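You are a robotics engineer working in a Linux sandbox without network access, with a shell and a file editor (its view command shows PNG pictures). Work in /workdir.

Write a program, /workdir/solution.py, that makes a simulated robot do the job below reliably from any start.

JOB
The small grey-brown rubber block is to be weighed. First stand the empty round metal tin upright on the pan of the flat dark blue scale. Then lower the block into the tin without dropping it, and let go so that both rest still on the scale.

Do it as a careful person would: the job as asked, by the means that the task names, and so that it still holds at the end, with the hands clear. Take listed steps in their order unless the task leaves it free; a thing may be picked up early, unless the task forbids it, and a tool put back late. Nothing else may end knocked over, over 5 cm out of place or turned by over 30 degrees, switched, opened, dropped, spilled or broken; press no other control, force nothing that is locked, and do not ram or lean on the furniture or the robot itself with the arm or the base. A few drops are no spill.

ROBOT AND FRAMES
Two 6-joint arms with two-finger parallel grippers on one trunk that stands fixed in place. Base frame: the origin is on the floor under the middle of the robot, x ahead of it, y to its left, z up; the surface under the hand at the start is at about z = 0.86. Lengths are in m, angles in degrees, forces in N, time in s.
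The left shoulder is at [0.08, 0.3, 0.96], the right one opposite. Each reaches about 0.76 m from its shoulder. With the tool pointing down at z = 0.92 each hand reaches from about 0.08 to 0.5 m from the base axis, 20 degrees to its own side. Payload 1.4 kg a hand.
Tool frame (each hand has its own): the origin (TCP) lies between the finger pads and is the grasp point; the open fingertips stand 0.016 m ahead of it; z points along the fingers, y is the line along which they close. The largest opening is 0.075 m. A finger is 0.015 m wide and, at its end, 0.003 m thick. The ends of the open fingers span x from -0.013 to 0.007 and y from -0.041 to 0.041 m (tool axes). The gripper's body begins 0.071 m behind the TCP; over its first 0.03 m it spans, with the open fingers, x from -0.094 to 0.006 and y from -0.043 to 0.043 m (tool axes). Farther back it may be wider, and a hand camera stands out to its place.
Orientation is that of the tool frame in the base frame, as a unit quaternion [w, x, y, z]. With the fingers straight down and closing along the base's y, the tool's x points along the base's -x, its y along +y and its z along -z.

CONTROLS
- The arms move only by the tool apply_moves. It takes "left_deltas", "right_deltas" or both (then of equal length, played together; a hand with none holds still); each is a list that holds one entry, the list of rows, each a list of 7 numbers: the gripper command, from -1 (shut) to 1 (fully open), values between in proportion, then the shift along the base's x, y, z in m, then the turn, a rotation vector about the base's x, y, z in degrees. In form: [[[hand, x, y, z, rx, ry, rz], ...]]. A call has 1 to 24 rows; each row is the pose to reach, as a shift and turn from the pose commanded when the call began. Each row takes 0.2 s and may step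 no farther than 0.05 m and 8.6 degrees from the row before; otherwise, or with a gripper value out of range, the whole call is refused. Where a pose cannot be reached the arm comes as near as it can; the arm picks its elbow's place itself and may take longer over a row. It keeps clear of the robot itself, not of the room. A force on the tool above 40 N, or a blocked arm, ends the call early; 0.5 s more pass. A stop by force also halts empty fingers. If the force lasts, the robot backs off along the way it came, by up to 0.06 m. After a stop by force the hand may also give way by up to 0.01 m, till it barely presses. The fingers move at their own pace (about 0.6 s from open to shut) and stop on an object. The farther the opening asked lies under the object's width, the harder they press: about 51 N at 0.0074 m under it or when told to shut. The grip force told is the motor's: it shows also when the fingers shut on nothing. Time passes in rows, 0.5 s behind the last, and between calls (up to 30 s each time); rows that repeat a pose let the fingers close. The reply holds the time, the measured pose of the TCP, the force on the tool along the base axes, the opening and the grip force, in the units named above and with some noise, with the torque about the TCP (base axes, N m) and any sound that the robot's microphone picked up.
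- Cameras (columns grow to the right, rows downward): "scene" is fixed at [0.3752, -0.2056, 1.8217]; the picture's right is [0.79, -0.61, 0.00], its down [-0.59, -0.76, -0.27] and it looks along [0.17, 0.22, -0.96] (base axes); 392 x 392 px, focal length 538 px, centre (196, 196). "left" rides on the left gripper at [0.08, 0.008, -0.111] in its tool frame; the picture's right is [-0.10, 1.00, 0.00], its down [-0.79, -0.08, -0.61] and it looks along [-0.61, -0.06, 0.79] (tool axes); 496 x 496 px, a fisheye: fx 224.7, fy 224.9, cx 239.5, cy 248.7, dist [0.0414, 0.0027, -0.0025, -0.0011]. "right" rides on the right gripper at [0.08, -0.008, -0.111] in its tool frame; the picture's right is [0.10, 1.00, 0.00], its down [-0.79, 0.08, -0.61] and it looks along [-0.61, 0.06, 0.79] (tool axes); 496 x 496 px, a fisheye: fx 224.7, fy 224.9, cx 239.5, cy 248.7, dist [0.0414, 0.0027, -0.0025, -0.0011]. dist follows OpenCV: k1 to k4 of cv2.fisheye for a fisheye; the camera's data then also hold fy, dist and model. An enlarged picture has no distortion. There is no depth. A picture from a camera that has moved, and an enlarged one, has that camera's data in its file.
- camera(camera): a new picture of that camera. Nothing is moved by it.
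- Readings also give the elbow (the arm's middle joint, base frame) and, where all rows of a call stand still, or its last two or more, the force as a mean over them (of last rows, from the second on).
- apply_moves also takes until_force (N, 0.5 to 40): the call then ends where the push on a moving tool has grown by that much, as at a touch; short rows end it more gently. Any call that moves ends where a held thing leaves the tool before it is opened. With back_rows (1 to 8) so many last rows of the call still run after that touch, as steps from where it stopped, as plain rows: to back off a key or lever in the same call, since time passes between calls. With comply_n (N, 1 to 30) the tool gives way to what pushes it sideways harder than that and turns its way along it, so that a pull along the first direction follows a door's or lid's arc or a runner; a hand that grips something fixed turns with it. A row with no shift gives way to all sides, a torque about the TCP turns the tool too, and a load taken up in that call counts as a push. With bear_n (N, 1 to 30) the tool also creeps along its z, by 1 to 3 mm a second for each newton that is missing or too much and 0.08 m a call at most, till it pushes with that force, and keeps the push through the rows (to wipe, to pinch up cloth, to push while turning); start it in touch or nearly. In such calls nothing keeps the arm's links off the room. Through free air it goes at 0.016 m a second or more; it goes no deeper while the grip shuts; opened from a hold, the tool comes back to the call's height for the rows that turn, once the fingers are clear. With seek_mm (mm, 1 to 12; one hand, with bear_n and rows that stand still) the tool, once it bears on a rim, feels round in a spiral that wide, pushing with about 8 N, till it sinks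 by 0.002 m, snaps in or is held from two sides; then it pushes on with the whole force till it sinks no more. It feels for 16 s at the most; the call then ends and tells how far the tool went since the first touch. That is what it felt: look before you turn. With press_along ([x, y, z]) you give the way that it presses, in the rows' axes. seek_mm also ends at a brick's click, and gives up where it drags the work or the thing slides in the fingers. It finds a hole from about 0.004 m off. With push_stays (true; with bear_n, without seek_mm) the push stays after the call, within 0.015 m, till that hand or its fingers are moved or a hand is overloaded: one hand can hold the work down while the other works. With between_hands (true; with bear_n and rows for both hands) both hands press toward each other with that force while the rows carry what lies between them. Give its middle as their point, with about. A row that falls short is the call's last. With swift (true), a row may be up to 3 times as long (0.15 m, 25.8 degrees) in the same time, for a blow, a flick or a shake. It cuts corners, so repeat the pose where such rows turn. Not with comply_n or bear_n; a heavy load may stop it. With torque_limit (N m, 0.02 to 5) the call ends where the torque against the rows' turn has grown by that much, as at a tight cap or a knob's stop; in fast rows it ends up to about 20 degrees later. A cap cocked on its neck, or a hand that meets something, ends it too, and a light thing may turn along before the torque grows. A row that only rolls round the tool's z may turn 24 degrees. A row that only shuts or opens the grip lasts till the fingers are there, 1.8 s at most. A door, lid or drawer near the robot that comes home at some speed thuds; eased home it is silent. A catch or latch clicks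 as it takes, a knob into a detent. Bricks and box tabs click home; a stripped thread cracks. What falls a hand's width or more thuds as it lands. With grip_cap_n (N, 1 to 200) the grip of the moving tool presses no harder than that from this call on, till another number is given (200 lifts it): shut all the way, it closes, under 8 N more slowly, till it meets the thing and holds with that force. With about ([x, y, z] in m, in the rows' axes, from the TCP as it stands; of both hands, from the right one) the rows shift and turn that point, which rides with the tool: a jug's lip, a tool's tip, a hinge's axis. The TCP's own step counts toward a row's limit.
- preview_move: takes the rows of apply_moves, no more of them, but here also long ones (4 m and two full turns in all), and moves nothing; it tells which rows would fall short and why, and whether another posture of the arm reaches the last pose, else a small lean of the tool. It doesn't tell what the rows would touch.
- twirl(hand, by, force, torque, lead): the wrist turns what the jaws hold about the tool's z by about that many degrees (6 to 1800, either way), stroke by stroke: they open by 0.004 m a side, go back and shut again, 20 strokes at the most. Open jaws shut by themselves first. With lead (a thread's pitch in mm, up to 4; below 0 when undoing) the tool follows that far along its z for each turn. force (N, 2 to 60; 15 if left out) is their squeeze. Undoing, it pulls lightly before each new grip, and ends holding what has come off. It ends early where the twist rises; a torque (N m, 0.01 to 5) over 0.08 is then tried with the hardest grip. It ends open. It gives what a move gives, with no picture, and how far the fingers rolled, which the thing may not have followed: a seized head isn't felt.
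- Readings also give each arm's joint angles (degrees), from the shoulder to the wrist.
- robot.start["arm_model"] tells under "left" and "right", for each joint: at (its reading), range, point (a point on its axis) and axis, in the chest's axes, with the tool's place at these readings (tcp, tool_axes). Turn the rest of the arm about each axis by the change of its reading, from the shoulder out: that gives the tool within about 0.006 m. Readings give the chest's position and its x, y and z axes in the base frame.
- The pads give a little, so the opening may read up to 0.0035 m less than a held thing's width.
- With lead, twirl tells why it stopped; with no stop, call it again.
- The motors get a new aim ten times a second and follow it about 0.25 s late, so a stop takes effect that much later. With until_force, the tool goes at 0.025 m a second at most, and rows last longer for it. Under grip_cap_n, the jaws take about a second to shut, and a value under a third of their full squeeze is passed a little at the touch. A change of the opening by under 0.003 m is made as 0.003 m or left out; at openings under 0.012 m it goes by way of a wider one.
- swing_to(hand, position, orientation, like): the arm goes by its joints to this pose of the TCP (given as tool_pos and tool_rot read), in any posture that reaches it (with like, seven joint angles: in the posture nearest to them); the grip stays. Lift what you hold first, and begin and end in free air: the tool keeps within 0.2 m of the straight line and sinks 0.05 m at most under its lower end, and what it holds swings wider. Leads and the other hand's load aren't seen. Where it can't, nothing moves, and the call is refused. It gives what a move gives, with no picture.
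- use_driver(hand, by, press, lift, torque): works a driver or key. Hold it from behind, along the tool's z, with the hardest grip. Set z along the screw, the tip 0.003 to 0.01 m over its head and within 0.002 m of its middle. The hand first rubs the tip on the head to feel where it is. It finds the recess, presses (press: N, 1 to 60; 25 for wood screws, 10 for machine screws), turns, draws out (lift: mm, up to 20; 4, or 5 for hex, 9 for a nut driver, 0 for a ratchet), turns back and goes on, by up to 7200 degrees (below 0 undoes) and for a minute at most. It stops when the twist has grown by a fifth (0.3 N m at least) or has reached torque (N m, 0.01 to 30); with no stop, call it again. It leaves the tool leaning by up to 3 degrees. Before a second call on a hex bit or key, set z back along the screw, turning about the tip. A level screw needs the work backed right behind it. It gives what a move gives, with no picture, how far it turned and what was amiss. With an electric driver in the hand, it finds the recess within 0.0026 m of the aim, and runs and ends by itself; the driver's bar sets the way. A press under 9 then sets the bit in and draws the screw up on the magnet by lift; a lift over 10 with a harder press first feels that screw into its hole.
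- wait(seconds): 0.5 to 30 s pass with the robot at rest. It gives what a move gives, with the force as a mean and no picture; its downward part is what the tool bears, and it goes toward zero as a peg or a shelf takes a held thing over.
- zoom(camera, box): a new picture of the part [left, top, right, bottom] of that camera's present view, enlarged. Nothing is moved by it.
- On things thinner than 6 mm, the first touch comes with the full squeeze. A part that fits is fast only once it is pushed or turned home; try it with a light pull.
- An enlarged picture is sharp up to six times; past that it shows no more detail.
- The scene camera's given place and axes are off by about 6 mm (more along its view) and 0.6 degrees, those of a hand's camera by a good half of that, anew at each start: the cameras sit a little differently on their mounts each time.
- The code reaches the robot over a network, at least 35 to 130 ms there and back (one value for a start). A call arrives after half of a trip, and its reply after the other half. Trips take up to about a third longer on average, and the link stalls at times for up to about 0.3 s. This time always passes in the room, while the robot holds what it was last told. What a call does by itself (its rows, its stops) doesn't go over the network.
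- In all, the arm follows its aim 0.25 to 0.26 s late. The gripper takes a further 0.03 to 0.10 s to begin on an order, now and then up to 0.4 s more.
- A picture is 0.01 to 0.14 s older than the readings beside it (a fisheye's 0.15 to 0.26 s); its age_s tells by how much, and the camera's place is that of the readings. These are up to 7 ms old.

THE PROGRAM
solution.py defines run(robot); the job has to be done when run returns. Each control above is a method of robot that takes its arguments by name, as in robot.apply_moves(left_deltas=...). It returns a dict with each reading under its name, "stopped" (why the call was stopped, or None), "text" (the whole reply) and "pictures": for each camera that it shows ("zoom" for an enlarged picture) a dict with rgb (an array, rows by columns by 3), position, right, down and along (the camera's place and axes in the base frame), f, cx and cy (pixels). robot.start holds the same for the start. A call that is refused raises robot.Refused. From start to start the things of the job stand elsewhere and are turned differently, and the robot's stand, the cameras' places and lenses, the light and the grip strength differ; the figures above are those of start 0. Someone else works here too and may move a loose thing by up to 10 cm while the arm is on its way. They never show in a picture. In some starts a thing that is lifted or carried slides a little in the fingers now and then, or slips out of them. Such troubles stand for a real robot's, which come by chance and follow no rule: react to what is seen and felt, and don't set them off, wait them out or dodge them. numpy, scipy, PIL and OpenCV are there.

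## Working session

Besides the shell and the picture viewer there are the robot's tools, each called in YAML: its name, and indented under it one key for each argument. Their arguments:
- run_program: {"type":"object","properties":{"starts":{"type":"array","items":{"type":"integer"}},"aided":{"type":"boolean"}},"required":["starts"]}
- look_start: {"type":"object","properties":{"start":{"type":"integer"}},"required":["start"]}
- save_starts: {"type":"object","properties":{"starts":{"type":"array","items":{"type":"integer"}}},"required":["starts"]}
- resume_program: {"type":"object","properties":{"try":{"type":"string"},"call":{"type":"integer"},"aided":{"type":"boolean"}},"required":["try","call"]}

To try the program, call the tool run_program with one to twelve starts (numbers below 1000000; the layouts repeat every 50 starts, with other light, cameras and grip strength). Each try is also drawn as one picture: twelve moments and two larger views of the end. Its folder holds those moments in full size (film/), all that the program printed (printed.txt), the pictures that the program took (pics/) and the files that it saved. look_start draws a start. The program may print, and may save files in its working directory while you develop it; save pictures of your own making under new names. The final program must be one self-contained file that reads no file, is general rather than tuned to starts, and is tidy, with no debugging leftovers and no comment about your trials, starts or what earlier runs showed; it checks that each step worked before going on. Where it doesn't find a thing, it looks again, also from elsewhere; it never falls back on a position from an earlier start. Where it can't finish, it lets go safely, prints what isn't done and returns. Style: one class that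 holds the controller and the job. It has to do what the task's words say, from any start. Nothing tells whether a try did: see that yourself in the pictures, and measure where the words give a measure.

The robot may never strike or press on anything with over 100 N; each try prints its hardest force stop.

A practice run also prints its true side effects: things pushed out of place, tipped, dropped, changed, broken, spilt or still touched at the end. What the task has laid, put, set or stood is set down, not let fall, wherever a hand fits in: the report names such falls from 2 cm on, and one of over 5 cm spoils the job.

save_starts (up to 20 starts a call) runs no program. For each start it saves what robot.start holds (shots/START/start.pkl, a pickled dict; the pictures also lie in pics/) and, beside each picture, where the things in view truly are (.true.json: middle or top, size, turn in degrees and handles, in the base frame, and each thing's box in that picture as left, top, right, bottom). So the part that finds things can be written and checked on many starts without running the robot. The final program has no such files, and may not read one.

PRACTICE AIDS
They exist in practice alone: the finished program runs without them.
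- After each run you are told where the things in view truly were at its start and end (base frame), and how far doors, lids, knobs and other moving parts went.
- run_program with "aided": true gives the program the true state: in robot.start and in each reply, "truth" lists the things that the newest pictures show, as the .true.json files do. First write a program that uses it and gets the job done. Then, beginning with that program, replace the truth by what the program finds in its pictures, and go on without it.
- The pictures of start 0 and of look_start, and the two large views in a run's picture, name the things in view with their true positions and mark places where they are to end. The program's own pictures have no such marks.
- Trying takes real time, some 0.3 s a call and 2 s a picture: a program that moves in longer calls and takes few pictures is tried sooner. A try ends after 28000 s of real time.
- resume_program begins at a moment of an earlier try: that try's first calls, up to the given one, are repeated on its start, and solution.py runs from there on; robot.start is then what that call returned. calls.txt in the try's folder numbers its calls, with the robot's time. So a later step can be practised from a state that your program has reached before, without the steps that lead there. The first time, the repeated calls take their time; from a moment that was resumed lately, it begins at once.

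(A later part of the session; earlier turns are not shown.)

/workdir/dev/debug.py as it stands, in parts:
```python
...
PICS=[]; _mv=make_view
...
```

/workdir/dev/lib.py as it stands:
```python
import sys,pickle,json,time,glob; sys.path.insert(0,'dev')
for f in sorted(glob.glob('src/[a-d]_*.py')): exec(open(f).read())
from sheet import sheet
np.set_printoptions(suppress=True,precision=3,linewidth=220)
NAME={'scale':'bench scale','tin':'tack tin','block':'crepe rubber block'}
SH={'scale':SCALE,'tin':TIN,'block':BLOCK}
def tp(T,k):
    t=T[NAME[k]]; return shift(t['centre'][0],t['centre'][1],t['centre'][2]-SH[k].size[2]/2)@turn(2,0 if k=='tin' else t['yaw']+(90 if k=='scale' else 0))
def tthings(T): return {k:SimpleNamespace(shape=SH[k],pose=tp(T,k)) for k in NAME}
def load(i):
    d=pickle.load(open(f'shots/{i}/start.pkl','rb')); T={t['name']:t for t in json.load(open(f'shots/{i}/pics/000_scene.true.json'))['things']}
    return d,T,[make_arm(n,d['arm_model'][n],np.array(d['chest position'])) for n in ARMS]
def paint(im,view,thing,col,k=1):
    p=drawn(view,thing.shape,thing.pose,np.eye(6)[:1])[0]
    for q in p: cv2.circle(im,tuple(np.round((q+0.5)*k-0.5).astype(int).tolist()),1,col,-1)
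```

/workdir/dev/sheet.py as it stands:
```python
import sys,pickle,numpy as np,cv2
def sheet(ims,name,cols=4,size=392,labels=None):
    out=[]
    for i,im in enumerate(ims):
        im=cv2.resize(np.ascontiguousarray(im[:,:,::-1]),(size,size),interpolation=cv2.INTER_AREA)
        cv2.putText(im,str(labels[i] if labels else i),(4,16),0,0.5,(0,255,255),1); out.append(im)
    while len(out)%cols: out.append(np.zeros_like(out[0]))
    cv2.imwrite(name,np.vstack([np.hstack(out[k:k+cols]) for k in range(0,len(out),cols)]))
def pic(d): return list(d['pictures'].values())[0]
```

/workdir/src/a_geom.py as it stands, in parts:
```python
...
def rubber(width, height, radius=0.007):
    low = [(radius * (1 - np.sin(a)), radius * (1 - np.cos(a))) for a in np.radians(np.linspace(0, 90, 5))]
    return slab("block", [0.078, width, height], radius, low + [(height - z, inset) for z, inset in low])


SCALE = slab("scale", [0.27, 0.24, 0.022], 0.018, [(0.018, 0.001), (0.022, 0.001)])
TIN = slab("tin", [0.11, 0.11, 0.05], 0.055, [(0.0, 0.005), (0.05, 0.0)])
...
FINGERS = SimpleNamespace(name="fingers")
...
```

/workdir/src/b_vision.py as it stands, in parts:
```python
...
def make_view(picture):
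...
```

run_program:
  starts: [1,4,9]
  aided: true

```text
start 1: the program ran to its end; ended at 107 s after 70 calls; force stops 0; side effects: none; picture: runs/007_start1/film.png
truly, at the start (base frame, m): tack tin middle [0.595, -0.143, 0.885], turned -92.0 degrees; bench scale pan top [0.532, 0.15, 0.882], turned -90.0 degrees; crepe rubber block middle [0.434, -0.03, 0.871], turned -158.0 degrees; tissue sheet middle [0.59, -0.41, 0.86], its own corners [[0.728, -0.553, 0.86], [0.712, -0.253, 0.86], [0.452, -0.267, 0.86], [0.468, -0.567, 0.86]], 100% lying open; bench scale tare button middle [0.413, 0.072, 0.883], slid to -0.0 (shut 0.0, open 0.002); bench scale middle [0.514, 0.15, 0.871], turned -90.0 degrees; inspection ticket middle [0.84, -0.26, 0.86], turned -87.0 degrees
truly, at the end (base frame, m): tack tin middle [0.525, 0.144, 0.907], turned -43.0 degrees; bench scale pan top [0.532, 0.15, 0.882], turned -90.0 degrees; crepe rubber block middle [0.525, 0.144, 0.897], turned 159.0 degrees; bench scale middle [0.514, 0.15, 0.871], turned -90.0 degrees; bench scale tare button middle [0.413, 0.072, 0.883], slid to -0.0 (shut 0.0, open 0.002); tissue sheet middle [0.59, -0.41, 0.86], its own corners [[0.728, -0.553, 0.86], [0.712, -0.253, 0.86], [0.452, -0.267, 0.86], [0.468, -0.567, 0.86]], 100% lying open; ink pad middle [0.834, 0.12, 0.868], turned -90.0 degrees
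truly, parts that move: bench scale tare button slides from 0 (shut) to 2 (open) mm: -0 at the start, -0 to -0 on the way, -0 at the end
STEP tin right c1.9 tilt50 lean6 final True goal[0.536 0.134 0.882] sl88/29
STEP block left c1.2 tilt25 lean0 final True goal[0.536 0.138 0.886] sl25/59
The tin stands on the pan with the block in it.

start 4: the program ran to its end; ended at 122 s after 76 calls; force stops 0; side effects: none; picture: runs/007_start4/film.png
truly, at the start (base frame, m): tack tin middle [0.603, -0.209, 0.885], turned 13.0 degrees; bench scale pan top [0.548, -0.008, 0.882], turned -90.0 degrees; crepe rubber block middle [0.388, -0.221, 0.871], turned 136.0 degrees; tissue sheet middle [0.49, -0.46, 0.86], its own corners [[0.628, -0.603, 0.86], [0.612, -0.303, 0.86], [0.352, -0.317, 0.86], [0.368, -0.617, 0.86]], 100% lying open; bench scale tare button middle [0.429, -0.086, 0.883], slid to -0.0 (shut 0.0, open 0.002); bench scale middle [0.53, -0.008, 0.871], turned -90.0 degrees; inspection ticket middle [0.74, -0.31, 0.86], turned -87.0 degrees; inspection ticket middle [0.74, -0.2, 0.86], turned -89.0 degrees
truly, at the end (base frame, m): tack tin middle [0.527, -0.018, 0.907], turned 21.0 degrees; bench scale pan top [0.548, -0.008, 0.882], turned -90.0 degrees; crepe rubber block middle [0.527, -0.017, 0.897], turned -149.0 degrees; bench scale tare button middle [0.429, -0.086, 0.883], slid to -0.0 (shut 0.0, open 0.002); bench scale middle [0.53, -0.008, 0.871], turned -90.0 degrees; inspection ticket middle [0.74, -0.2, 0.86], turned -89.0 degrees; detector switch middle [0.433, 0.84, 0.925], turned to 0.0 degrees (shut 0.0, open 90.0); ink pad middle [0.85, -0.038, 0.868], turned -90.0 degrees
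truly, parts that move: bench scale tare button slides from 0 (shut) to 2 (open) mm: -0 at the start, -0 to -0 on the way, -0 at the end; detector switch turns from 0 (shut) to 90 (open) degrees: 0 at the start, 0 to 0 on the way, 0 at the end
STEP tin right c2.4 tilt30 lean6 final True goal[ 0.524 -0.021  0.882] sl42/41
STEP block right c1.8 tilt30 lean0 final True goal[ 0.525 -0.021  0.886] sl96/39
The tin stands on the pan with the block in it.

start 9: the program ran to its end; ended at 499 s after 262 calls; force stops 0; side effects: none; picture: runs/007_start9/film.png
truly, at the start (base frame, m): tack tin middle [0.716, -0.195, 0.885], turned 30.0 degrees; bench scale pan top [0.694, 0.1, 0.882], turned -90.0 degrees; crepe rubber block middle [0.494, -0.113, 0.871], turned 167.0 degrees; tissue sheet middle [0.59, -0.46, 0.86], its own corners [[0.728, -0.603, 0.86], [0.712, -0.303, 0.86], [0.452, -0.317, 0.86], [0.468, -0.617, 0.86]], 100% lying open; bench scale tare button middle [0.575, 0.022, 0.883], slid to -0.0 (shut 0.0, open 0.002); bench scale middle [0.676, 0.1, 0.871], turned -90.0 degrees; inspection ticket middle [0.84, -0.31, 0.86], turned -87.0 degrees
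truly, at the end (base frame, m): tack tin middle [0.659, 0.123, 0.907], turned 110.0 degrees; bench scale pan top [0.694, 0.1, 0.882], turned -90.0 degrees; crepe rubber block middle [0.659, 0.123, 0.897], turned 162.0 degrees; bench scale tare button middle [0.575, 0.022, 0.883], slid to -0.0 (shut 0.0, open 0.002); bench scale middle [0.676, 0.1, 0.871], turned -90.0 degrees
truly, parts that move: bench scale tare button slides from 0 (shut) to 2 (open) mm: -0 at the start, -0 to -0 on the way, -0 at the end
STEP tin right c13.3 tilt50 lean14 final False goal[ 0.62 -0.09  0.86] sl31/68
STEP tin left c10.2 tilt50 lean14 final True goal[0.665 0.122 0.882] sl23/39
STEP block left c8.0 tilt46 lean0 final True goal[0.668 0.125 0.886] sl40/23
Setback: the block can't be found
Setback: the block can't be found
Setback: the block can't be found
Setback: the block can't be found
Setback: the block can't be found
Setback: the block can't be found
Setback: the block can't be found
Setback: the block can't be found
Setback: the block can't be found
Setback: the block can't be found
Setback: the block can't be found
Not done.
```

```bash
cd /workdir && head -120 runs/007_start9/dbg.txt | cut -c1-230
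```

```text
  [1 3s] send11 l w0.075 F[3.6, 0.7, 1.8] tcp[0.276 0.479 1.029] lag[ 2.1 -0.9 -0.6] sl36 tin[0.716, -0.195, 0.885]t0f0.86 block[0.494, -0.113, 0.871]t0f0.86
  [2 6s] send12 r w0.075 F[2.4, -1.2, 0.6] tcp[ 0.275 -0.48   1.03 ] lag[ 0.2  0.2 -0.5] sl36 tin[0.716, -0.195, 0.885]t0f0.86 block[0.494, -0.113, 0.871]t0f0.86
SURVEY {'scale': ([0.681, 0.099, 0.871], 0, 0, np.float64(0.61), np.float64(0.022)), 'tin': ([0.722, -0.197, 0.885], 0, 0, np.float64(0.68), np.float64(0.05)), 'block': ([0.499, -0.115, 0.871], -14, 0, np.float64(0.59), np.float64
  [4 11s] send14 l w0.075 F[-3.8, 2.0, -1.8] tcp[0.534 0.148 1.035] lag[-1.2  1.5  4.7] sl13 tin[0.716, -0.195, 0.885]t0f0.86 block[0.494, -0.113, 0.871]t0f0.86
     fit 1 fingers m0.71 sh0.87 su1.8 [ 1.7  1.   2.1  0.4 -0.1  0. ]
     fit 2 scale m0.53 sh0.96 su1.9 [ 7.4  1.9 11.9  3.3 -4.  -1.1]
CALIB left [ 2.2 -1.5  1. ] [ 1.7  5.6 -4.4 -4.4  2.8  1.1]
  [7 16s] send14 l w0.075 F[2.7, 1.3, 1.5] tcp[0.279 0.481 1.028] lag[ 4.4  1.2 -2.2] sl39 tin[0.716, -0.195, 0.885]t0f0.86 block[0.494, -0.113, 0.871]t0f0.86
  [8 20s] send16 r w0.075 F[-8.8, -5.2, -4.8] tcp[ 0.481 -0.03   1.034] lag[ 0.8 -0.4  4. ] sl13 tin[0.716, -0.195, 0.885]t0f0.86 block[0.494, -0.113, 0.871]t0f0.86
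     fit 3 fingers m0.68 sh0.83 su1.5 [-3.4 -5.2  0.6  0.   0.1 -0. ]
     fit 4 scale m0.51 sh0.92 su1.3 [-7.1  8.8  4.1  2.6  0.8 -0.9]
CALIB right [-4.5  2.5  3.6] [ 3.7 -7.1 -0.5 -2.7  0.8  0.9]
STEP tin right c13.3 tilt50 lean14 final False goal[ 0.62 -0.09  0.86] sl31/68
  [11 24s] send12 r w0.044 F[3.0, 0.5, 1.2] tcp[ 0.676 -0.241  0.959] lag[-0.5  2.6  3.8] sl38 tin[0.716, -0.195, 0.885]t0f0.86 block[0.494, -0.113, 0.871]t0f0.86
     fit 5 tin m0.69 sh1.00 su1.8 [-1.6 -7.   5.7  0.3 -0.6  0. ]
 SEEN tin [ 0.72  -0.205  0.891]
  [13 26s] send4 r w0.044 F[-13.6, -0.7, -2.0] tcp[ 0.698 -0.254  0.93 ] lag[-3.3  0.8  2.1] sl28 tin[0.716, -0.195, 0.885]t0f0.86 block[0.494, -0.113, 0.871]t0f0.86
 LOWER to [ 0.702 -0.255  0.906]
  [14 27s] send3 r w0.044 F[-3.9, -0.6, 1.0] tcp[ 0.703 -0.254  0.925] lag[-0.7  1.3  8.4] sl30 tin[0.716, -0.195, 0.885]t0f0.86 block[0.494, -0.113, 0.871]t0f0.86
  [15 28s] send3 r w0.044 F[0.8, 0.3, 2.4] tcp[ 0.703 -0.255  0.914] lag[0.4 1.2 9.7] sl35 tin[0.716, -0.195, 0.885]t0f0.86 block[0.494, -0.113, 0.871]t0f0.86
  [16 30s] send3 r w0.044 F[1.6, 0.5, 0.8] tcp[ 0.702 -0.255  0.908] lag[0.1 0.9 7.9] sl36 tin[0.716, -0.195, 0.885]t0f0.86 block[0.494, -0.113, 0.871]t0f0.86
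  [17 31s] send3 r w0.044 F[0.7, 0.1, 2.6] tcp[ 0.703 -0.255  0.908] lag[0.8 0.6 9.3] sl37 tin[0.716, -0.195, 0.885]t0f0.86 block[0.494, -0.113, 0.871]t0f0.86
 LOWERED [ 0.9 -0.3  1.3  0.1 -0.5 -0.1]
  [18 32s] send2 r w0.0037 F[-2.5, 0.4, 1.5] tcp[ 0.702 -0.255  0.907] lag[0.5 0.8 8.9] sl37 tin[0.718, -0.196, 0.892]t8f0.856 block[0.494, -0.113, 0.871]t0f0.86
  [19 34s] send6 r w0.0037 F[-9.3, -1.8, -2.6] tcp[ 0.699 -0.256  0.952] lag[-2.7 -1.3  0.7] sl3 tin[0.714, -0.201, 0.929]t1f0.902 block[0.494, -0.113, 0.871]t0f0.86
  [20 36s] send8 r w0.0037 F[7.6, 1.5, -0.3] tcp[ 0.636 -0.144  0.925] lag[ -2.6  -3.8 -11.4] sl56 tin[0.616, -0.09, 0.899]t2f0.872 block[0.494, -0.113, 0.871]t0f0.86
     fit 6 tin m0.77 sh1.00 su1.6 [ 1.1 -2.7 -6.4 -3.7  0.5  0.1]
 LOAD [ 0.4 -3.  -6.4 -3.4  1.7  0. ] seen [ 0.619 -0.095  0.902]
  [22 38s] send3 r w0.0037 F[6.2, 1.8, 0.1] tcp[ 0.637 -0.14   0.927] lag[ -2.7  -2.7 -10.9] sl61 tin[0.616, -0.084, 0.902]t1f0.876 block[0.494, -0.113, 0.871]t0f0.86
 LOWER to [ 0.637 -0.141  0.904]
  [23 40s] send3 r w0.0037 F[4.0, 0.7, 0.3] tcp[ 0.637 -0.139  0.919] lag[-1.9 -1.3 -6.7] sl67 tin[0.617, -0.082, 0.895]t2f0.868 block[0.494, -0.113, 0.871]t0f0.86
  [24 41s] send3 r w0.0037 F[4.3, 0.5, -0.6] tcp[ 0.636 -0.14   0.912] lag[-2.8 -1.  -5.4] sl72 tin[0.616, -0.082, 0.888]t2f0.86 block[0.494, -0.113, 0.871]t0f0.86
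  [25 42s] send3 r w0.0037 F[2.5, 0.6, 0.2] tcp[ 0.638 -0.14   0.911] lag[-1.5 -0.6 -2.2] sl74 tin[0.617, -0.082, 0.888]t3f0.859 block[0.494, -0.113, 0.871]t0f0.86
  [26 43s] send3 r w0.0037 F[2.7, 0.5, 1.5] tcp[ 0.639 -0.139  0.911] lag[-0.8 -0.   1.8] sl75 tin[0.619, -0.082, 0.888]t4f0.858 block[0.494, -0.113, 0.871]t0f0.86
  [27 44s] send3 r w0.0037 F[0.1, 0.1, -0.1] tcp[ 0.639 -0.139  0.911] lag[-0.9 -0.1 -3.2] sl73 tin[0.619, -0.082, 0.888]t4f0.858 block[0.494, -0.113, 0.871]t0f0.86
 LOWERED [ 2.   1.3  6.8 -0.6 -1.   0.1]
  [28 46s] send2 r w0.0277 F[0.4, -0.2, -0.4] tcp[ 0.639 -0.139  0.911] lag[-0.9  0.1 -3.2] sl73 tin[0.618, -0.08, 0.885]t0f0.86 block[0.494, -0.113, 0.871]t0f0.86
  [29 48s] send8 r w0.0277 F[-0.7, 0.9, -3.5] tcp[ 0.633 -0.142  0.978] lag[ -0.5  -0.1 -11. ] sl49 tin[0.618, -0.08, 0.885]t0f0.86 block[0.494, -0.113, 0.871]t0f0.86
  [30 52s] send16 r w0.0277 F[-0.9, 1.7, -0.9] tcp[ 0.277 -0.481  1.03 ] lag[ 2.1 -0.8  0.5] sl37 tin[0.618, -0.08, 0.885]t0f0.86 block[0.494, -0.113, 0.871]t0f0.86
SURVEY {'scale': ([0.681, 0.099, 0.871], 0, 0, np.float64(0.61), np.float64(0.022)), 'tin': ([0.624, -0.083, 0.885], 0, 0, np.float64(0.65), np.float64(0.05)), 'block': ([0.499, -0.115, 0.871], -13, 0, np.float64(0.59), np.float64
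STEP tin left c10.2 tilt50 lean14 final True goal[0.665 0.122 0.882] sl23/39
  [32 59s] send22 l w0.044 F[1.3, 0.3, 1.0] tcp[ 0.561 -0.088  0.967] lag[ 1.8  1.5 12.2] sl31 tin[0.618, -0.08, 0.885]t0f0.86 block[0.494, -0.113, 0.871]t0f0.86
     fit 8 tin m0.68 sh1.00 su2.5 [-4.7 -4.2  9.3 -0.6  0.1  0. ]
 SEEN tin [ 0.619 -0.087  0.894]
  [34 61s] send4 l w0.044 F[-4.1, 3.9, -0.7] tcp[ 0.575 -0.111  0.941] lag[2.2 2.7 8. ] sl16 tin[0.618, -0.08, 0.885]t0f0.86 block[0.494, -0.113, 0.871]t0f0.86
 LOWER to [ 0.573 -0.114  0.911]
  [35 62s] send3 l w0.044 F[0.6, 0.2, 1.5] tcp[ 0.573 -0.114  0.93 ] lag[1.9 2.4 9. ] sl19 tin[0.618, -0.08, 0.885]t0f0.86 block[0.494, -0.113, 0.871]t0f0.86
  [36 63s] send3 l w0.044 F[1.0, -0.3, 2.3] tcp[ 0.574 -0.114  0.919] lag[ 2.5  2.2 10.5] sl22 tin[0.618, -0.08, 0.885]t0f0.86 block[0.494, -0.113, 0.871]t0f0.86
  [37 64s] send3 l w0.044 F[1.0, 0.2, 1.5] tcp[ 0.573 -0.115  0.913] lag[2.3 1.1 8.3] sl23 tin[0.618, -0.08, 0.885]t0f0.86 block[0.494, -0.113, 0.871]t0f0.86
  [38 66s] send3 l w0.044 F[2.0, -2.4, 0.7] tcp[ 0.572 -0.114  0.908] lag[1.7 1.4 5.3] sl24 tin[0.618, -0.08, 0.885]t0f0.86 block[0.494, -0.113, 0.871]t0f0.86
 LOWERED [-0.6 -0.1 -3.1  0.1  0.1 -0.1]
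  [39 67s] send2 l w0.0042 F[-1.9, 1.5, 0.1] tcp[ 0.572 -0.114  0.907] lag[1.3 1.3 4.9] sl24 tin[0.618, -0.079, 0.893]t9f0.856 block[0.494, -0.113, 0.871]t0f0.86
  [40 69s] send6 l w0.0042 F[-6.9, 4.6, -3.0] tcp[ 0.565 -0.11   0.954] lag[-2.6  0.1 -1.4] sl1 tin[0.606, -0.078, 0.934]t2f0.907 block[0.494, -0.113, 0.871]t0f0.86
  [41 72s] send9 l w0.0042 F[6.9, -4.1, 0.7] tcp[0.646 0.069 0.944] lag[ -0.5  -2.4 -14.5] sl26 tin[0.663, 0.119, 0.922]t1f0.895 block[0.494, -0.113, 0.871]t0f0.86
     fit 9 tin m0.77 sh1.00 su2.0 [-0.5 -2.   2.3 -0.5 -0.7  0. ]
 LOAD [ 0.1 -2.1  2.3 -0.2 -0.9 -0. ] seen [0.664 0.117 0.93 ]
     fit 9 scale m0.44 sh0.53 su2.6 [-4.4  1.4  8.2 -0.8 -0.1  2.1]
 SEEN scale [0.677 0.101 0.879]
  [43 74s] send3 l w0.0042 F[6.0, -3.8, -0.4] tcp[0.641 0.074 0.95 ] lag[ -1.8  -3.1 -13.7] sl31 tin[0.658, 0.123, 0.928]t1f0.901 block[0.494, -0.113, 0.871]t0f0.86
 LOWER to [0.642 0.074 0.928]
  [44 75s] send3 l w0.0042 F[5.7, -2.9, 0.0] tcp[0.642 0.074 0.943] lag[-1.4 -3.4 -8.2] sl35 tin[0.659, 0.123, 0.922]t2f0.895 block[0.494, -0.113, 0.871]t0f0.86
  [45 76s] send3 l w0.0042 F[6.1, -3.6, 0.4] tcp[0.641 0.075 0.932] lag[ -3.   -2.6 -10.5] sl39 tin[0.658, 0.124, 0.911]t2f0.884 block[0.494, -0.113, 0.871]t0f0.86
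  [46 77s] send3 l w0.0042 F[3.1, -2.0, 1.2] tcp[0.643 0.074 0.931] lag[-2.3 -2.6 -7.6] sl40 tin[0.66, 0.124, 0.91]t2f0.882 block[0.494, -0.113, 0.871]t0f0.86
  [47 78s] send3 l w0.0042 F[6.8, -3.2, 1.6] tcp[0.644 0.074 0.93 ] lag[-1.1 -3.  -4.3] sl41 tin[0.661, 0.123, 0.909]t3f0.881 block[0.494, -0.113, 0.871]t0f0.86
  [48 80s] send3 l w0.0042 F[4.2, -2.5, 1.9] tcp[0.644 0.074 0.931] lag[-0.4 -3.1  0. ] sl42 tin[0.662, 0.123, 0.91]t3f0.881 block[0.494, -0.113, 0.871]t0f0.86
  [49 81s] send3 l w0.0042 F[-1.4, 0.6, -2.1] tcp[0.644 0.074 0.931] lag[-1.3 -2.6 -8.4] sl39 tin[0.661, 0.124, 0.91]t3f0.881 block[0.494, -0.113, 0.871]t0f0.86
 LOWERED [ 1.2 -0.1  2.3 -0.4 -0.8  0.1]
  [50 82s] send2 l w0.0282 F[-2.0, 1.2, -0.6] tcp[0.643 0.074 0.931] lag[-1.7 -2.3 -8.2] sl39 tin[0.661, 0.124, 0.907]t0f0.882 block[0.494, -0.113, 0.871]t0f0.86
  [51 84s] send8 l w0.0282 F[2.4, -0.8, -0.7] tcp[0.638 0.076 1.007] lag[-0.5 -1.9 -7.1] sl12 tin[0.661, 0.124, 0.907]t0f0.882 block[0.494, -0.113, 0.871]t0f0.86
  [52 89s] send17 l w0.0282 F[4.9, 1.1, 2.6] tcp[0.276 0.482 1.03 ] lag[2.  1.6 0.2] sl39 tin[0.661, 0.124, 0.907]t0f0.882 block[0.494, -0.113, 0.871]t0f0.86
SURVEY {'scale': ([0.681, 0.099, 0.871], 0, 0, np.float64(0.61), np.float64(0.022)), 'tin': ([0.668, 0.125, 0.907], 0, 0, np.float64(0.65), np.float64(0.05)), 'block': ([0.499, -0.115, 0.871], -13, 0, np.float64(0.58), np.float64(
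STEP block left c8.0 tilt46 lean0 final True goal[0.668 0.125 0.886] sl40/23
  [54 95s] send22 l w0.0748 F[2.8, -3.0, 2.7] tcp[ 0.494 -0.114  0.95 ] lag[-1.7 -0.3 10.5] sl26 tin[0.661, 0.124, 0.907]t0f0.882 block[0.494, -0.113, 0.871]t0f0.86
     fit 11 block m0.59 sh1.00 su2.4 [-5.3 -6.1  8.1 -0.1  0.7  1.9]
     fit 11 block m0.16 sh1.00 su1.3 [ 5.6  5.4  0.2  1.  -0.2 -1.5]
 SEEN block [ 0.494 -0.121  0.879]
  [56 97s] send4 l w0.0748 F[-4.0, 6.4, -1.7] tcp[ 0.497 -0.119  0.914] lag[-0.5  2.2  3.9] sl25 tin[0.661, 0.124, 0.907]t0f0.882 block[0.494, -0.113, 0.871]t0f0.86
 LOWER to [ 0.497 -0.122  0.888]
  [57 98s] send3 l w0.0748 F[-0.1, 1.1, 0.5] tcp[ 0.499 -0.122  0.907] lag[1.5 0.7 8.4] sl28 tin[0.661, 0.124, 0.907]t0f0.882 block[0.494, -0.113, 0.871]t0f0.86
  [58 100s] send3 l w0.0748 F[1.1, -1.3, 2.4] tcp[ 0.498 -0.122  0.894] lag[1.8 1.  8. ] sl32 tin[0.661, 0.124, 0.907]t0f0.882 block[0.494, -0.113, 0.871]t0f0.86
  [59 101s] send3 l w0.0748 F[-0.5, -0.4, 1.9] tcp[ 0.498 -0.122  0.891] lag[1.7 0.5 8.4] sl33 tin[0.661, 0.124, 0.907]t0f0.882 block[0.494, -0.113, 0.871]t0f0.86
  [60 102s] send3 l w0.0748 F[1.3, -0.2, 1.1] tcp[ 0.497 -0.122  0.887] lag[1.4 0.7 7.3] sl33 tin[0.661, 0.124, 0.907]t0f0.882 block[0.494, -0.113, 0.871]t0f0.86
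 LOWERED [-0.3  0.  -1.2 -0.3 -0.2  0. ]
  [61 104s] send2 l w0.0464 F[-1.9, 3.1, 1.3] tcp[ 0.497 -0.122  0.887] lag[1.5 0.4 7.2] sl33 tin[0.661, 0.124, 0.907]t0f0.882 block[0.494, -0.112, 0.871]t0f0.86
  [62 106s] send6 l w0.0464 F[4.7, -4.1, -2.5] tcp[ 0.496 -0.12   0.921] lag[ -0.8   1.8 -12.4] sl19 tin[0.661, 0.124, 0.907]t0f0.882 block[0.492, -0.109, 0.904]t1f0.891
  [63 109s] send13 l w0.0464 F[-4.3, 1.8, -1.1] tcp[0.663 0.126 0.978] lag[-2.7  0.8  1.7] sl2 tin[0.661, 0.124, 0.907]t0f0.882 block[0.654, 0.13, 0.965]t1f0.953
     fit 12 block m0.65 sh0.81 su0.8 [-1.1  0.2  3.   0.6  0.1  0. ]
 LOAD [-1.1 -0.1  3.   0.5  0.2  0. ] seen [0.658 0.127 0.972]
     fit 12 tin m0.75 sh0.76 su2.1 [-4.2 -3.2  7.7 -0.1  0.3  0. ]
 SEEN tin [0.664 0.122 0.915]
  [65 111s] send3 l w0.0464 F[-5.4, 1.2, -2.3] tcp[0.666 0.122 0.969] lag[-2.   1.9 -1.4] sl2 tin[0.661, 0.124, 0.907]t0f0.882 block[0.658, 0.129, 0.956]t1f0.944
  [66 113s] send3 l w0.0464 F[2.4, 0.0, 0.4] tcp[0.667 0.122 0.969] lag[-1.6  2.5 -1. ] sl1 tin[0.661, 0.124, 0.907]t0f0.882 block[0.659, 0.128, 0.956]t1f0.945
     fit 13 block m0.62 sh0.80 su0.4 [-0.5  0.5  0.1 -0.   0.  -0.5]
 LOAD [-1.8  0.2  3.1  0.5  0.2 -0.5] seen [0.662 0.123 0.963]
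     fit 13 tin m0.78 sh0.76 su2.3 [-5.4 -5.   8.3 -0.   0.3  0. ]
 SEEN tin [0.663 0.12  0.915]
  [68 114s] send3 l w0.0464 F[-4.5, 1.2, -2.0] tcp[0.666 0.12  0.97 ] lag[-1.8  3.8 -0.9] sl1 tin[0.661, 0.124, 0.907]t0f0.882 block[0.659, 0.127, 0.956]t1f0.945
 LOWER to [0.668 0.118 0.912]
  [69 116s] send3 l w0.0464 F[2.4, -1.2, 0.5] tcp[0.667 0.117 0.952] lag[-2.4  2.  -6.3] sl5 tin[0.661, 0.124, 0.907]t0f0.882 block[0.659, 0.124, 0.939]t1f0.927
  [70 117s] send3 l w0.0464 F[8.5, -2.4, -0.3] tcp[0.666 0.118 0.929] lag[ -3.6   2.3 -17.8] sl11 tin[0.661, 0.124, 0.907]t0f0.882 block[0.658, 0.124, 0.915]t2f0.902
  [71 118s] send3 l w0.0464 F[5.0, -1.9, -0.6] tcp[0.667 0.118 0.919] lag[ -3.3   2.1 -16.2] sl16 tin[0.661, 0.124, 0.907]t0f0.882 block[0.659, 0.124, 0.906]t1f0.894
  [72 120s] send3 l w0.0464 F[5.2, -1.2, 0.0] tcp[0.667 0.118 0.916] lag[ -3.4   2.2 -15. ] sl18 tin[0.661, 0.124, 0.907]t0f0.882 block[0.659, 0.124, 0.903]t1f0.891
  [73 121s] send3 l w0.0464 F[8.1, -3.2, 0.2] tcp[0.669 0.118 0.916] lag[ -2.2   1.7 -11.6] sl20 tin[0.661, 0.124, 0.907]t0f0.882 block[0.661, 0.123, 0.902]t1f0.891
  [74 122s] send3 l w0.0464 F[3.8, -0.9, 0.2] tcp[0.67  0.117 0.915] lag[-1.4  1.2 -8.2] sl21 tin[0.661, 0.124, 0.907]t0f0.882 block[0.662, 0.123, 0.902]t1f0.89
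  [75 123s] send3 l w0.0464 F[1.7, -1.4, -1.8] tcp[0.669 0.117 0.916] lag[ -1.5   1.2 -12.7] sl20 tin[0.661, 0.124, 0.907]t0f0.882 block[0.662, 0.123, 0.902]t1f0.89
 LOWERED [ 1.9 -1.1  3.9 -0.1 -0.3 -0.2]
  [76 124s] send2 l w0.0585 F[2.1, -0.5, -0.6] tcp[0.673 0.116 0.924] lag[ 1.6  0.2 -4.7] sl20 tin[0.659, 0.123, 0.907]t0f0.882 block[0.659, 0.123, 0.897]t0f0.886
  [77 127s] send8 l w0.0585 F[7.8, -2.6, 1.4] tcp[0.659 0.12  0.994] lag[ 2.4  0.  -9.3] sl1 tin[0.659, 0.123, 0.907]t0f0.882 block[0.659, 0.123, 0.897]t0f0.886
  [78 131s] send17 l w0.0585 F[2.4, 0.2, 1.2] tcp[0.278 0.481 1.031] lag[3.3 1.3 1.2] sl39 tin[0.659, 0.123, 0.907]t0f0.882 block[0.659, 0.123, 0.897]t0f0.886
  [80 133s] send5 l w0.0585 F[2.3, 3.4, 1.7] tcp[0.193 0.548 1.029] lag[ 1.9  0.2 -1. ] sl39 tin[0.659, 0.123, 0.907]t0f0.882 block[0.659, 0.123, 0.897]t0f0.886
  [81 135s] send5 r w0.0277 F[2.0, -2.7, 1.7] tcp[ 0.192 -0.549  1.029] lag[ 0.4 -1.8 -0.8] sl37 tin[0.659, 0.123, 0.907]t0f0.882 block[0.659, 0.123, 0.897]t0f0.886
  [83 137s] send5 r w0.0277 F[-2.0, 2.2, -2.9] tcp[ 0.274 -0.48   1.028] lag[-0.9  0.2 -2.4] sl37 tin[0.659, 0.123, 0.907]t0f0.882 block[0.659, 0.123, 0.897]t0f0.886
  [84 141s] send14 l w0.0585 F[-4.2, 2.1, -3.1] tcp[0.471 0.23  1.052] lag[-2.4  2.9  1.9] sl34 tin[0.659, 0.123, 0.907]t0f0.882 block[0.659, 0.123, 0.897]t0f0.886
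     fit 16 tin m0.59 sh1.00 su0.1 [ 0.3 -0.   0.2  0.   0.   0. ]
     fit 16 tin m0.34 sh1.00 su5.4 [12.2  4.7  4.7 11.1 11.8 -0. ]
     fit 16 tin m0.57 sh0.96 su2.1 [-3.  -5.1 -2.   0.2 -5.4  0. ]
  [86 143s] send7 l w0.0585 F[-8.0, 7.2, -7.0] tcp[0.447 0.032 1.054] lag[2.6 1.1 3.7] sl5 tin[0.659, 0.123, 0.907]t0f0.882 block[0.659, 0.123, 0.897]t0f0.886
     fit 17 tin m0.58 sh1.00 su2.9 [ 4.2 -0.4  7.4  0.3  4.1  0. ]
     fit 17 tin m0.30 sh1.00 su1.8 [ 4.  -5.9  1.5  0.   0.   0. ]
     fit 17 tin m0.66 sh1.00 su2.3 [4.9 0.4 6.  0.  0.  0. ]
```

View /workdir/runs/007_start9/film.png

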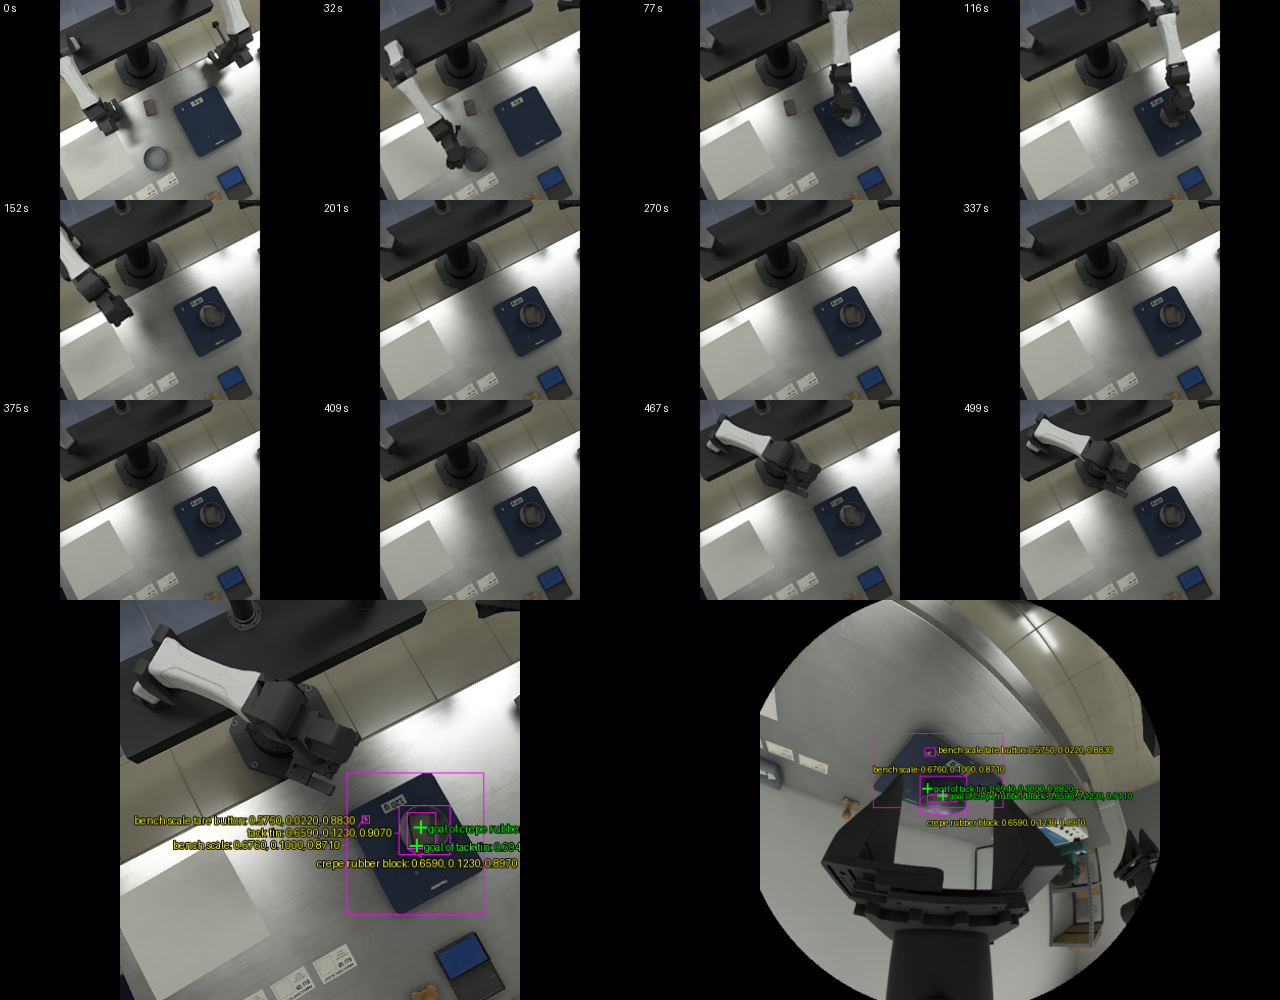

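```bash
cd /workdir && egrep -v 'send' runs/007_start1/dbg.txt runs/007_start4/dbg.txt -h | sed 's/np.float64//g' | cut -c1-250; cat > dev/show.py <<'EOF'
exec(open('dev/lib.py').read())
# usage: show.py run[:views] ...   draws fits on views
ims=[];lab=[]
for a in sys.argv[1:]:
    run,_,idx=a.partition(':'); PICS,FITS=pickle.load(open(f'runs/{run}/log.pkl','rb'))
    for n in ([int(i) for i in idx.split(',')] if idx else range(len(PICS))):
        v=make_view(PICS[n]); im=cv2.resize(np.ascontiguousarray(PICS[n]['rgb']),None,fx=2,fy=2,interpolation=cv2.INTER_CUBIC); t=''
        F=[f for f in FITS if f['view']==n]
        for name in('scale','tin','block','fingers'):
            G=[f for f in F if f['name']==name]
            if not G: continue
            f=max(G,key=lambda f:f['match']); v.pose=f['vpose']
            sh={'scale':SCALE,'tin':TIN,'fingers':FINGERS}.get(name) or rubber(*f['size'][1:])
            paint(im,v,SimpleNamespace(shape=sh,pose=f['pose']),{'scale':(255,255,0),'tin':(255,0,0)}.get(name,(0,255,0)),2); t+=' %s%.2f'%(name[0],f['match'])
        if v.dist is not None: im=im[60:760,130:830]
        ims.append(im); lab.append(f'{run[4:]}:{n}{t}')
sheet(ims,'v.png',4,490,lab)
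EOF
python dev/show.py 007_start9:14,15,16,17,12,13,9,6 007_start1:9,10 007_start4:9,10
```

```text
SURVEY {'scale': ([0.526, 0.145, 0.871], 0, 0, (0.64), (0.022)), 'tin': ([0.611, -0.149, 0.885], 0, 0, (0.72), (0.05)), 'block': ([0.448, -0.036, 0.871], 22, 0, (0.6), (0.022))} {'tin': 49, 'block': 29}
     fit 1 fingers m0.69 sh0.90 su1.1 [ 5.  -0.6 -1.4 -0.1  0.   0. ]
     fit 2 scale m0.55 sh1.00 su1.3 [-11.7  -2.2   0.4  -1.8   0.4  -0.7]
CALIB left [ 3.5 -1.  -3.7] [11.  -0.7  0.   1.8  0.2  0.7]
     fit 3 fingers m0.72 sh0.86 su1.5 [-2.3  0.5  0.5 -0.3 -0.2  0. ]
     fit 4 scale m0.58 sh1.00 su1.7 [-15.4 -12.4 -14.   -2.1   2.8  -1.3]
CALIB right [-0.8 -1.9  1.2] [ 8.5 -3.1  6.4 -0.4 -3.4  1.3]
STEP tin right c1.9 tilt50 lean6 final True goal[0.536 0.134 0.882] sl88/29
     fit 5 tin m0.69 sh1.00 su0.7 [-3.1  1.3 -2.1  0.1 -0.1  0. ]
 SEEN tin [ 0.608 -0.148  0.883]
 LOWER to [ 0.589 -0.098  0.899]
 LOWERED [ 0.2 -0.8  0.1 -0.  -0.1  0. ]
     fit 6 tin m0.76 sh1.00 su1.6 [-0.9 -0.5  0.6 -1.1 -0.9  0. ]
 LOAD [-0.8  0.7  0.6 -1.2  0.7  0. ] seen [0.532 0.131 0.944]
     fit 6 scale m0.61 sh0.33 su0.6 [-1.9  1.9 -1.2  0.4  0.3  0.1]
 SEEN scale [0.525 0.146 0.87 ]
 LOWER to [0.485 0.153 0.922]
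 LOWERED [ 3.5  3.6  1.3  1.  -1.2  0.2]
SURVEY {'scale': ([0.526, 0.145, 0.871], 0, 0, (0.64), (0.022)), 'tin': ([0.536, 0.138, 0.907], 0, 0, (0.67), (0.05)), 'block': ([0.448, -0.036, 0.871], 22, 0, (0.59), (0.022))} {'tin': 59, 'block': 86}
STEP block left c1.2 tilt25 lean0 final True goal[0.536 0.138 0.886] sl25/59
     fit 8 block m0.51 sh1.00 su0.9 [-5.9 -3.2  0.6 -0.  -0.   1.1]
     fit 8 block m0.27 sh1.00 su4.7 [-32.1  -0.9  -9.3  -0.8  -0.4   1.8]
 SEEN block [ 0.442 -0.039  0.872]
 LOWER to [ 0.44  -0.04   0.882]
 LOWERED [-0.1 -0.4 -2.1  0.1  0.1  0.1]
     fit 9 block m0.64 sh0.71 su1.1 [-0.7  0.2  4.8  0.3 -0.   0.7]
 LOAD [-0.8 -0.   4.7  0.2  0.1  0.7] seen [0.532 0.14  0.961]
     fit 9 tin m0.65 sh0.77 su1.2 [ 0.1  1.3  0.9 -0.9 -1.   0. ]
 SEEN tin [0.535 0.14  0.908]
     fit 10 block m0.63 sh0.71 su0.2 [-0.2  0.  -0.2 -0.1  0.4  0.2]
 LOAD [-1.1 -0.1  4.6  0.   0.4  0.9] seen [0.533 0.14  0.96 ]
     fit 10 tin m0.64 sh0.77 su1.6 [ 1.1  1.8  0.9  0.7 -1.8  0. ]
 SEEN tin [0.536 0.14  0.908]
 LOWER to [0.535 0.14  0.904]
 LOWERED [ 1.2  0.4  1.1 -0.4 -0.9 -0.1]
     fit 13 tin m0.57 sh1.00 su2.1 [ 4.8 -2.7  4.9  0.   0.   0. ]
     fit 13 tin m0.44 sh1.00 su0.6 [-1.4 -2.2  0.1  0.   0.   0. ]
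     fit 13 tin m0.33 sh1.00 su1.4 [ 5.7  0.6 -0.   0.   0.   0. ]
     fit 13 block m0.43 sh1.00 su3.7 [12.5 -4.5  4.6  0.   0.  -0.8]
     fit 13 block m0.29 sh1.00 su2.3 [-2.8 -8.5  1.1  0.   0.  -0.4]
     fit 13 block m0.29 sh1.00 su1.1 [-2.8 -3.5  0.7  0.   0.   0.1]
     fit 13 block m0.34 sh1.00 su4.0 [ 2.2 14.2 -4.9  0.   0.   0.6]
     fit 13 block m0.34 sh1.00 su0.3 [0.3 0.5 0.4 0.  0.  0.5]
     fit 13 block m0.35 sh1.00 su2.9 [10.8  2.2  2.6  0.   0.  -0.5]
SURVEY {'scale': ([0.526, 0.145, 0.871], 0, 0, (0.64), (0.022)), 'tin': ([0.532, 0.142, 0.907], 0, 0, (0.57), (0.05)), 'block': ([0.551, 0.136, 0.897], -23, 0, (0.43), (0.022))} {'tin': 75, 'block': 83}
cpu 11.751087308
SURVEY {'scale': ([0.532, -0.01, 0.871], 0, 0, (0.6), (0.022)), 'tin': ([0.601, -0.21, 0.885], 0, 0, (0.72), (0.05)), 'block': ([0.387, -0.22, 0.871], -44, 0, (0.63), (0.022))} {'tin': 33, 'block': 49}
     fit 1 fingers m0.71 sh0.89 su1.1 [ 1.8 -2.7 -0.1  0.2 -0.1 -0. ]
     fit 2 scale m0.57 sh0.93 su2.0 [ -8.8  16.8 -14.    1.6   3.8  -0.2]
CALIB left [ 2.5  1.3 -1.7] [  3.6 -11.8   8.7   0.7  -4.1   0.2]
     fit 3 fingers m0.68 sh0.89 su1.6 [ 2.   3.1 -4.2 -0.2 -0.1 -0. ]
     fit 4 scale m0.57 sh1.00 su1.5 [ 1.7 13.2 11.6  1.7 -2.1  1.5]
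CALIB right [ 0.5 -1.6 -5.4] [-1.1 -7.2 -7.5 -0.3  2.7 -1.5]
STEP tin right c2.4 tilt30 lean6 final True goal[ 0.524 -0.021  0.882] sl42/41
     fit 5 tin m0.70 sh1.00 su5.0 [-39.5  -6.3   1.4   0.1  -0.5   0. ]
 SEEN tin [ 0.561 -0.217  0.886]
 LOWER to [ 0.561 -0.27   0.902]
 LOWERED [ 0.3  0.6  2.1 -0.1 -0.5 -0. ]
     fit 6 tin m0.60 sh1.00 su1.4 [ 1.3 -1.6 -3.8 -1.6  0.8 -0. ]
 LOAD [ 0.6 -2.  -3.8 -1.2  1.3  0. ] seen [ 0.524 -0.024  0.94 ]
     fit 6 scale m0.58 sh0.44 su0.2 [ 0.2  0.1 -0.3  0.2  0.1  0. ]
 SEEN scale [ 0.532 -0.01   0.871]
 LOWER to [ 0.54  -0.071  0.925]
 LOWERED [ 3.1  1.9  3.2 -0.2 -0.9  0.2]
SURVEY {'scale': ([0.532, -0.01, 0.871], 0, 0, (0.6), (0.022)), 'tin': ([0.525, -0.021, 0.907], 0, 0, (0.66), (0.05)), 'block': ([0.387, -0.22, 0.871], -44, 0, (0.62), (0.022))} {'tin': 34, 'block': 65}
STEP block right c1.8 tilt30 lean0 final True goal[ 0.525 -0.021  0.886] sl96/39
     fit 8 block m0.58 sh1.00 su1.2 [-0.7 -2.6 -4.5  0.1  0.4 -0.1]
     fit 8 block m0.15 sh1.00 su1.6 [-9.2 -7.8 -0.4 -0.2  0.2  2.5]
 SEEN block [ 0.387 -0.223  0.866]
 LOWER to [ 0.386 -0.222  0.876]
 LOWERED [-0.5 -0.3  0.8 -0.1 -0.2 -0. ]
     fit 9 block m0.64 sh0.74 su0.5 [ 1.7  0.6  0.5 -0.6  0.7  0.1]
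 LOAD [ 1.8 -0.3  0.5 -0.2  0.9  0.1] seen [ 0.527 -0.023  0.967]
     fit 9 tin m0.68 sh0.76 su0.5 [ 1.7  1.5  0.6 -0.5  0.1  0. ]
 SEEN tin [ 0.527 -0.019  0.908]
     fit 10 block m0.63 sh0.75 su0.2 [-0.1  0.2 -0.3  0.   0.2 -0. ]
 LOAD [ 1.8 -0.1  0.2 -0.1  1.1  0.1] seen [ 0.527 -0.019  0.96 ]
     fit 10 tin m0.69 sh0.78 su0.7 [ 0.6  1.   1.5 -0.7  0.2  0. ]
 SEEN tin [ 0.526 -0.02   0.909]
 LOWER to [ 0.523 -0.021  0.909]
 LOWERED [ 1.7  0.9  0.4  0.3 -1.  -0. ]
     fit 13 tin m0.71 sh1.00 su2.0 [6.1 3.1 3.  0.  0.  0. ]
     fit 13 tin m0.33 sh1.00 su1.5 [ 1.1 -5.8  0.3  0.   0.   0. ]
     fit 13 tin m0.30 sh1.00 su2.5 [ 5.8 -7.9  0.2  0.   0.   0. ]
     fit 13 block m0.31 sh1.00 su4.0 [  5.5 -10.    8.6   0.    0.   -0.2]
     fit 13 block m0.31 sh1.00 su4.8 [  6.  -13.3   9.1   0.    0.   -0.3]
     fit 13 block m0.42 sh1.00 su1.1 [ 3.2  0.7  0.8  0.   0.  -2. ]
     fit 13 block m0.28 sh1.00 su0.4 [ 0.6  0.8 -1.   0.   0.   0. ]
     fit 13 block m0.29 sh1.00 su3.6 [ 4.5 10.  -6.8  0.   0.   0.3]
     fit 13 block m0.20 sh1.00 su0.7 [ 0.9  0.1  0.9  0.   0.  -1.7]
     fit 14 block m0.35 sh1.00 su1.2 [ 2.4 -3.6 -0.2  0.   0.  -1.7]
     fit 14 block m0.30 sh1.00 su2.7 [-0.7  9.2 -3.9  0.   0.  -0.3]
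     fit 14 block m0.29 sh1.00 su1.4 [-2.9 -4.5  1.   0.   0.  -0.6]
     fit 14 block m0.33 sh1.00 su3.8 [ 3.1 13.6 -4.7  0.   0.   0.1]
     fit 14 block m0.32 sh1.00 su0.2 [0.5 0.3 0.5 0.  0.  0.2]
     fit 14 block m0.33 sh1.00 su1.6 [ 1.  -1.7  2.4  0.   0.   3.9]
     fit 15 block m0.31 sh1.00 su0.9 [-1.7  0.1 -1.7  0.   0.   1.6]
     fit 15 block m0.29 sh1.00 su1.0 [-3.9  0.9 -0.1  0.   0.  -0. ]
     fit 15 block m0.28 sh1.00 su3.2 [ 9.4 -7.2 -3.9  0.   0.   0.4]
     fit 15 block m0.34 sh1.00 su0.8 [ 1.7 -2.3 -1.1  0.   0.   0.2]
     fit 15 block m0.34 sh1.00 su4.1 [  4.1 -12.8  -6.9   0.    0.    1. ]
     fit 15 block m0.46 sh1.00 su2.0 [4.  1.2 4.2 0.  0.  3. ]
     fit 16 block m0.46 sh1.00 su3.4 [11.1  6.9  3.   0.   0.   1.3]
     fit 16 block m0.31 sh1.00 su0.6 [-2.2 -0.5 -0.8  0.   0.  -0.4]
     fit 16 block m0.29 sh1.00 su1.3 [-2.4  4.5  0.1  0.   0.  -0.1]
     fit 16 block m0.35 sh1.00 su1.0 [ 1.6 -3.6 -0.7  0.   0.  -0.5]
     fit 16 block m0.46 sh1.00 su1.9 [ 3.7  0.4  3.5  0.   0.  -3.5]
     fit 16 block m0.35 sh1.00 su4.9 [  3.5 -17.6  -5.7   0.    0.   -0.7]
SURVEY {'scale': ([0.532, -0.01, 0.871], 0, 0, (0.6), (0.022)), 'tin': ([0.526, -0.022, 0.907], 0, 0, (0.71), (0.05)), 'block': ([0.539, -0.012, 0.897], 31, 0, (0.46), (0.022))} {'tin': 39, 'block': 65}
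cpu 15.916813814
```

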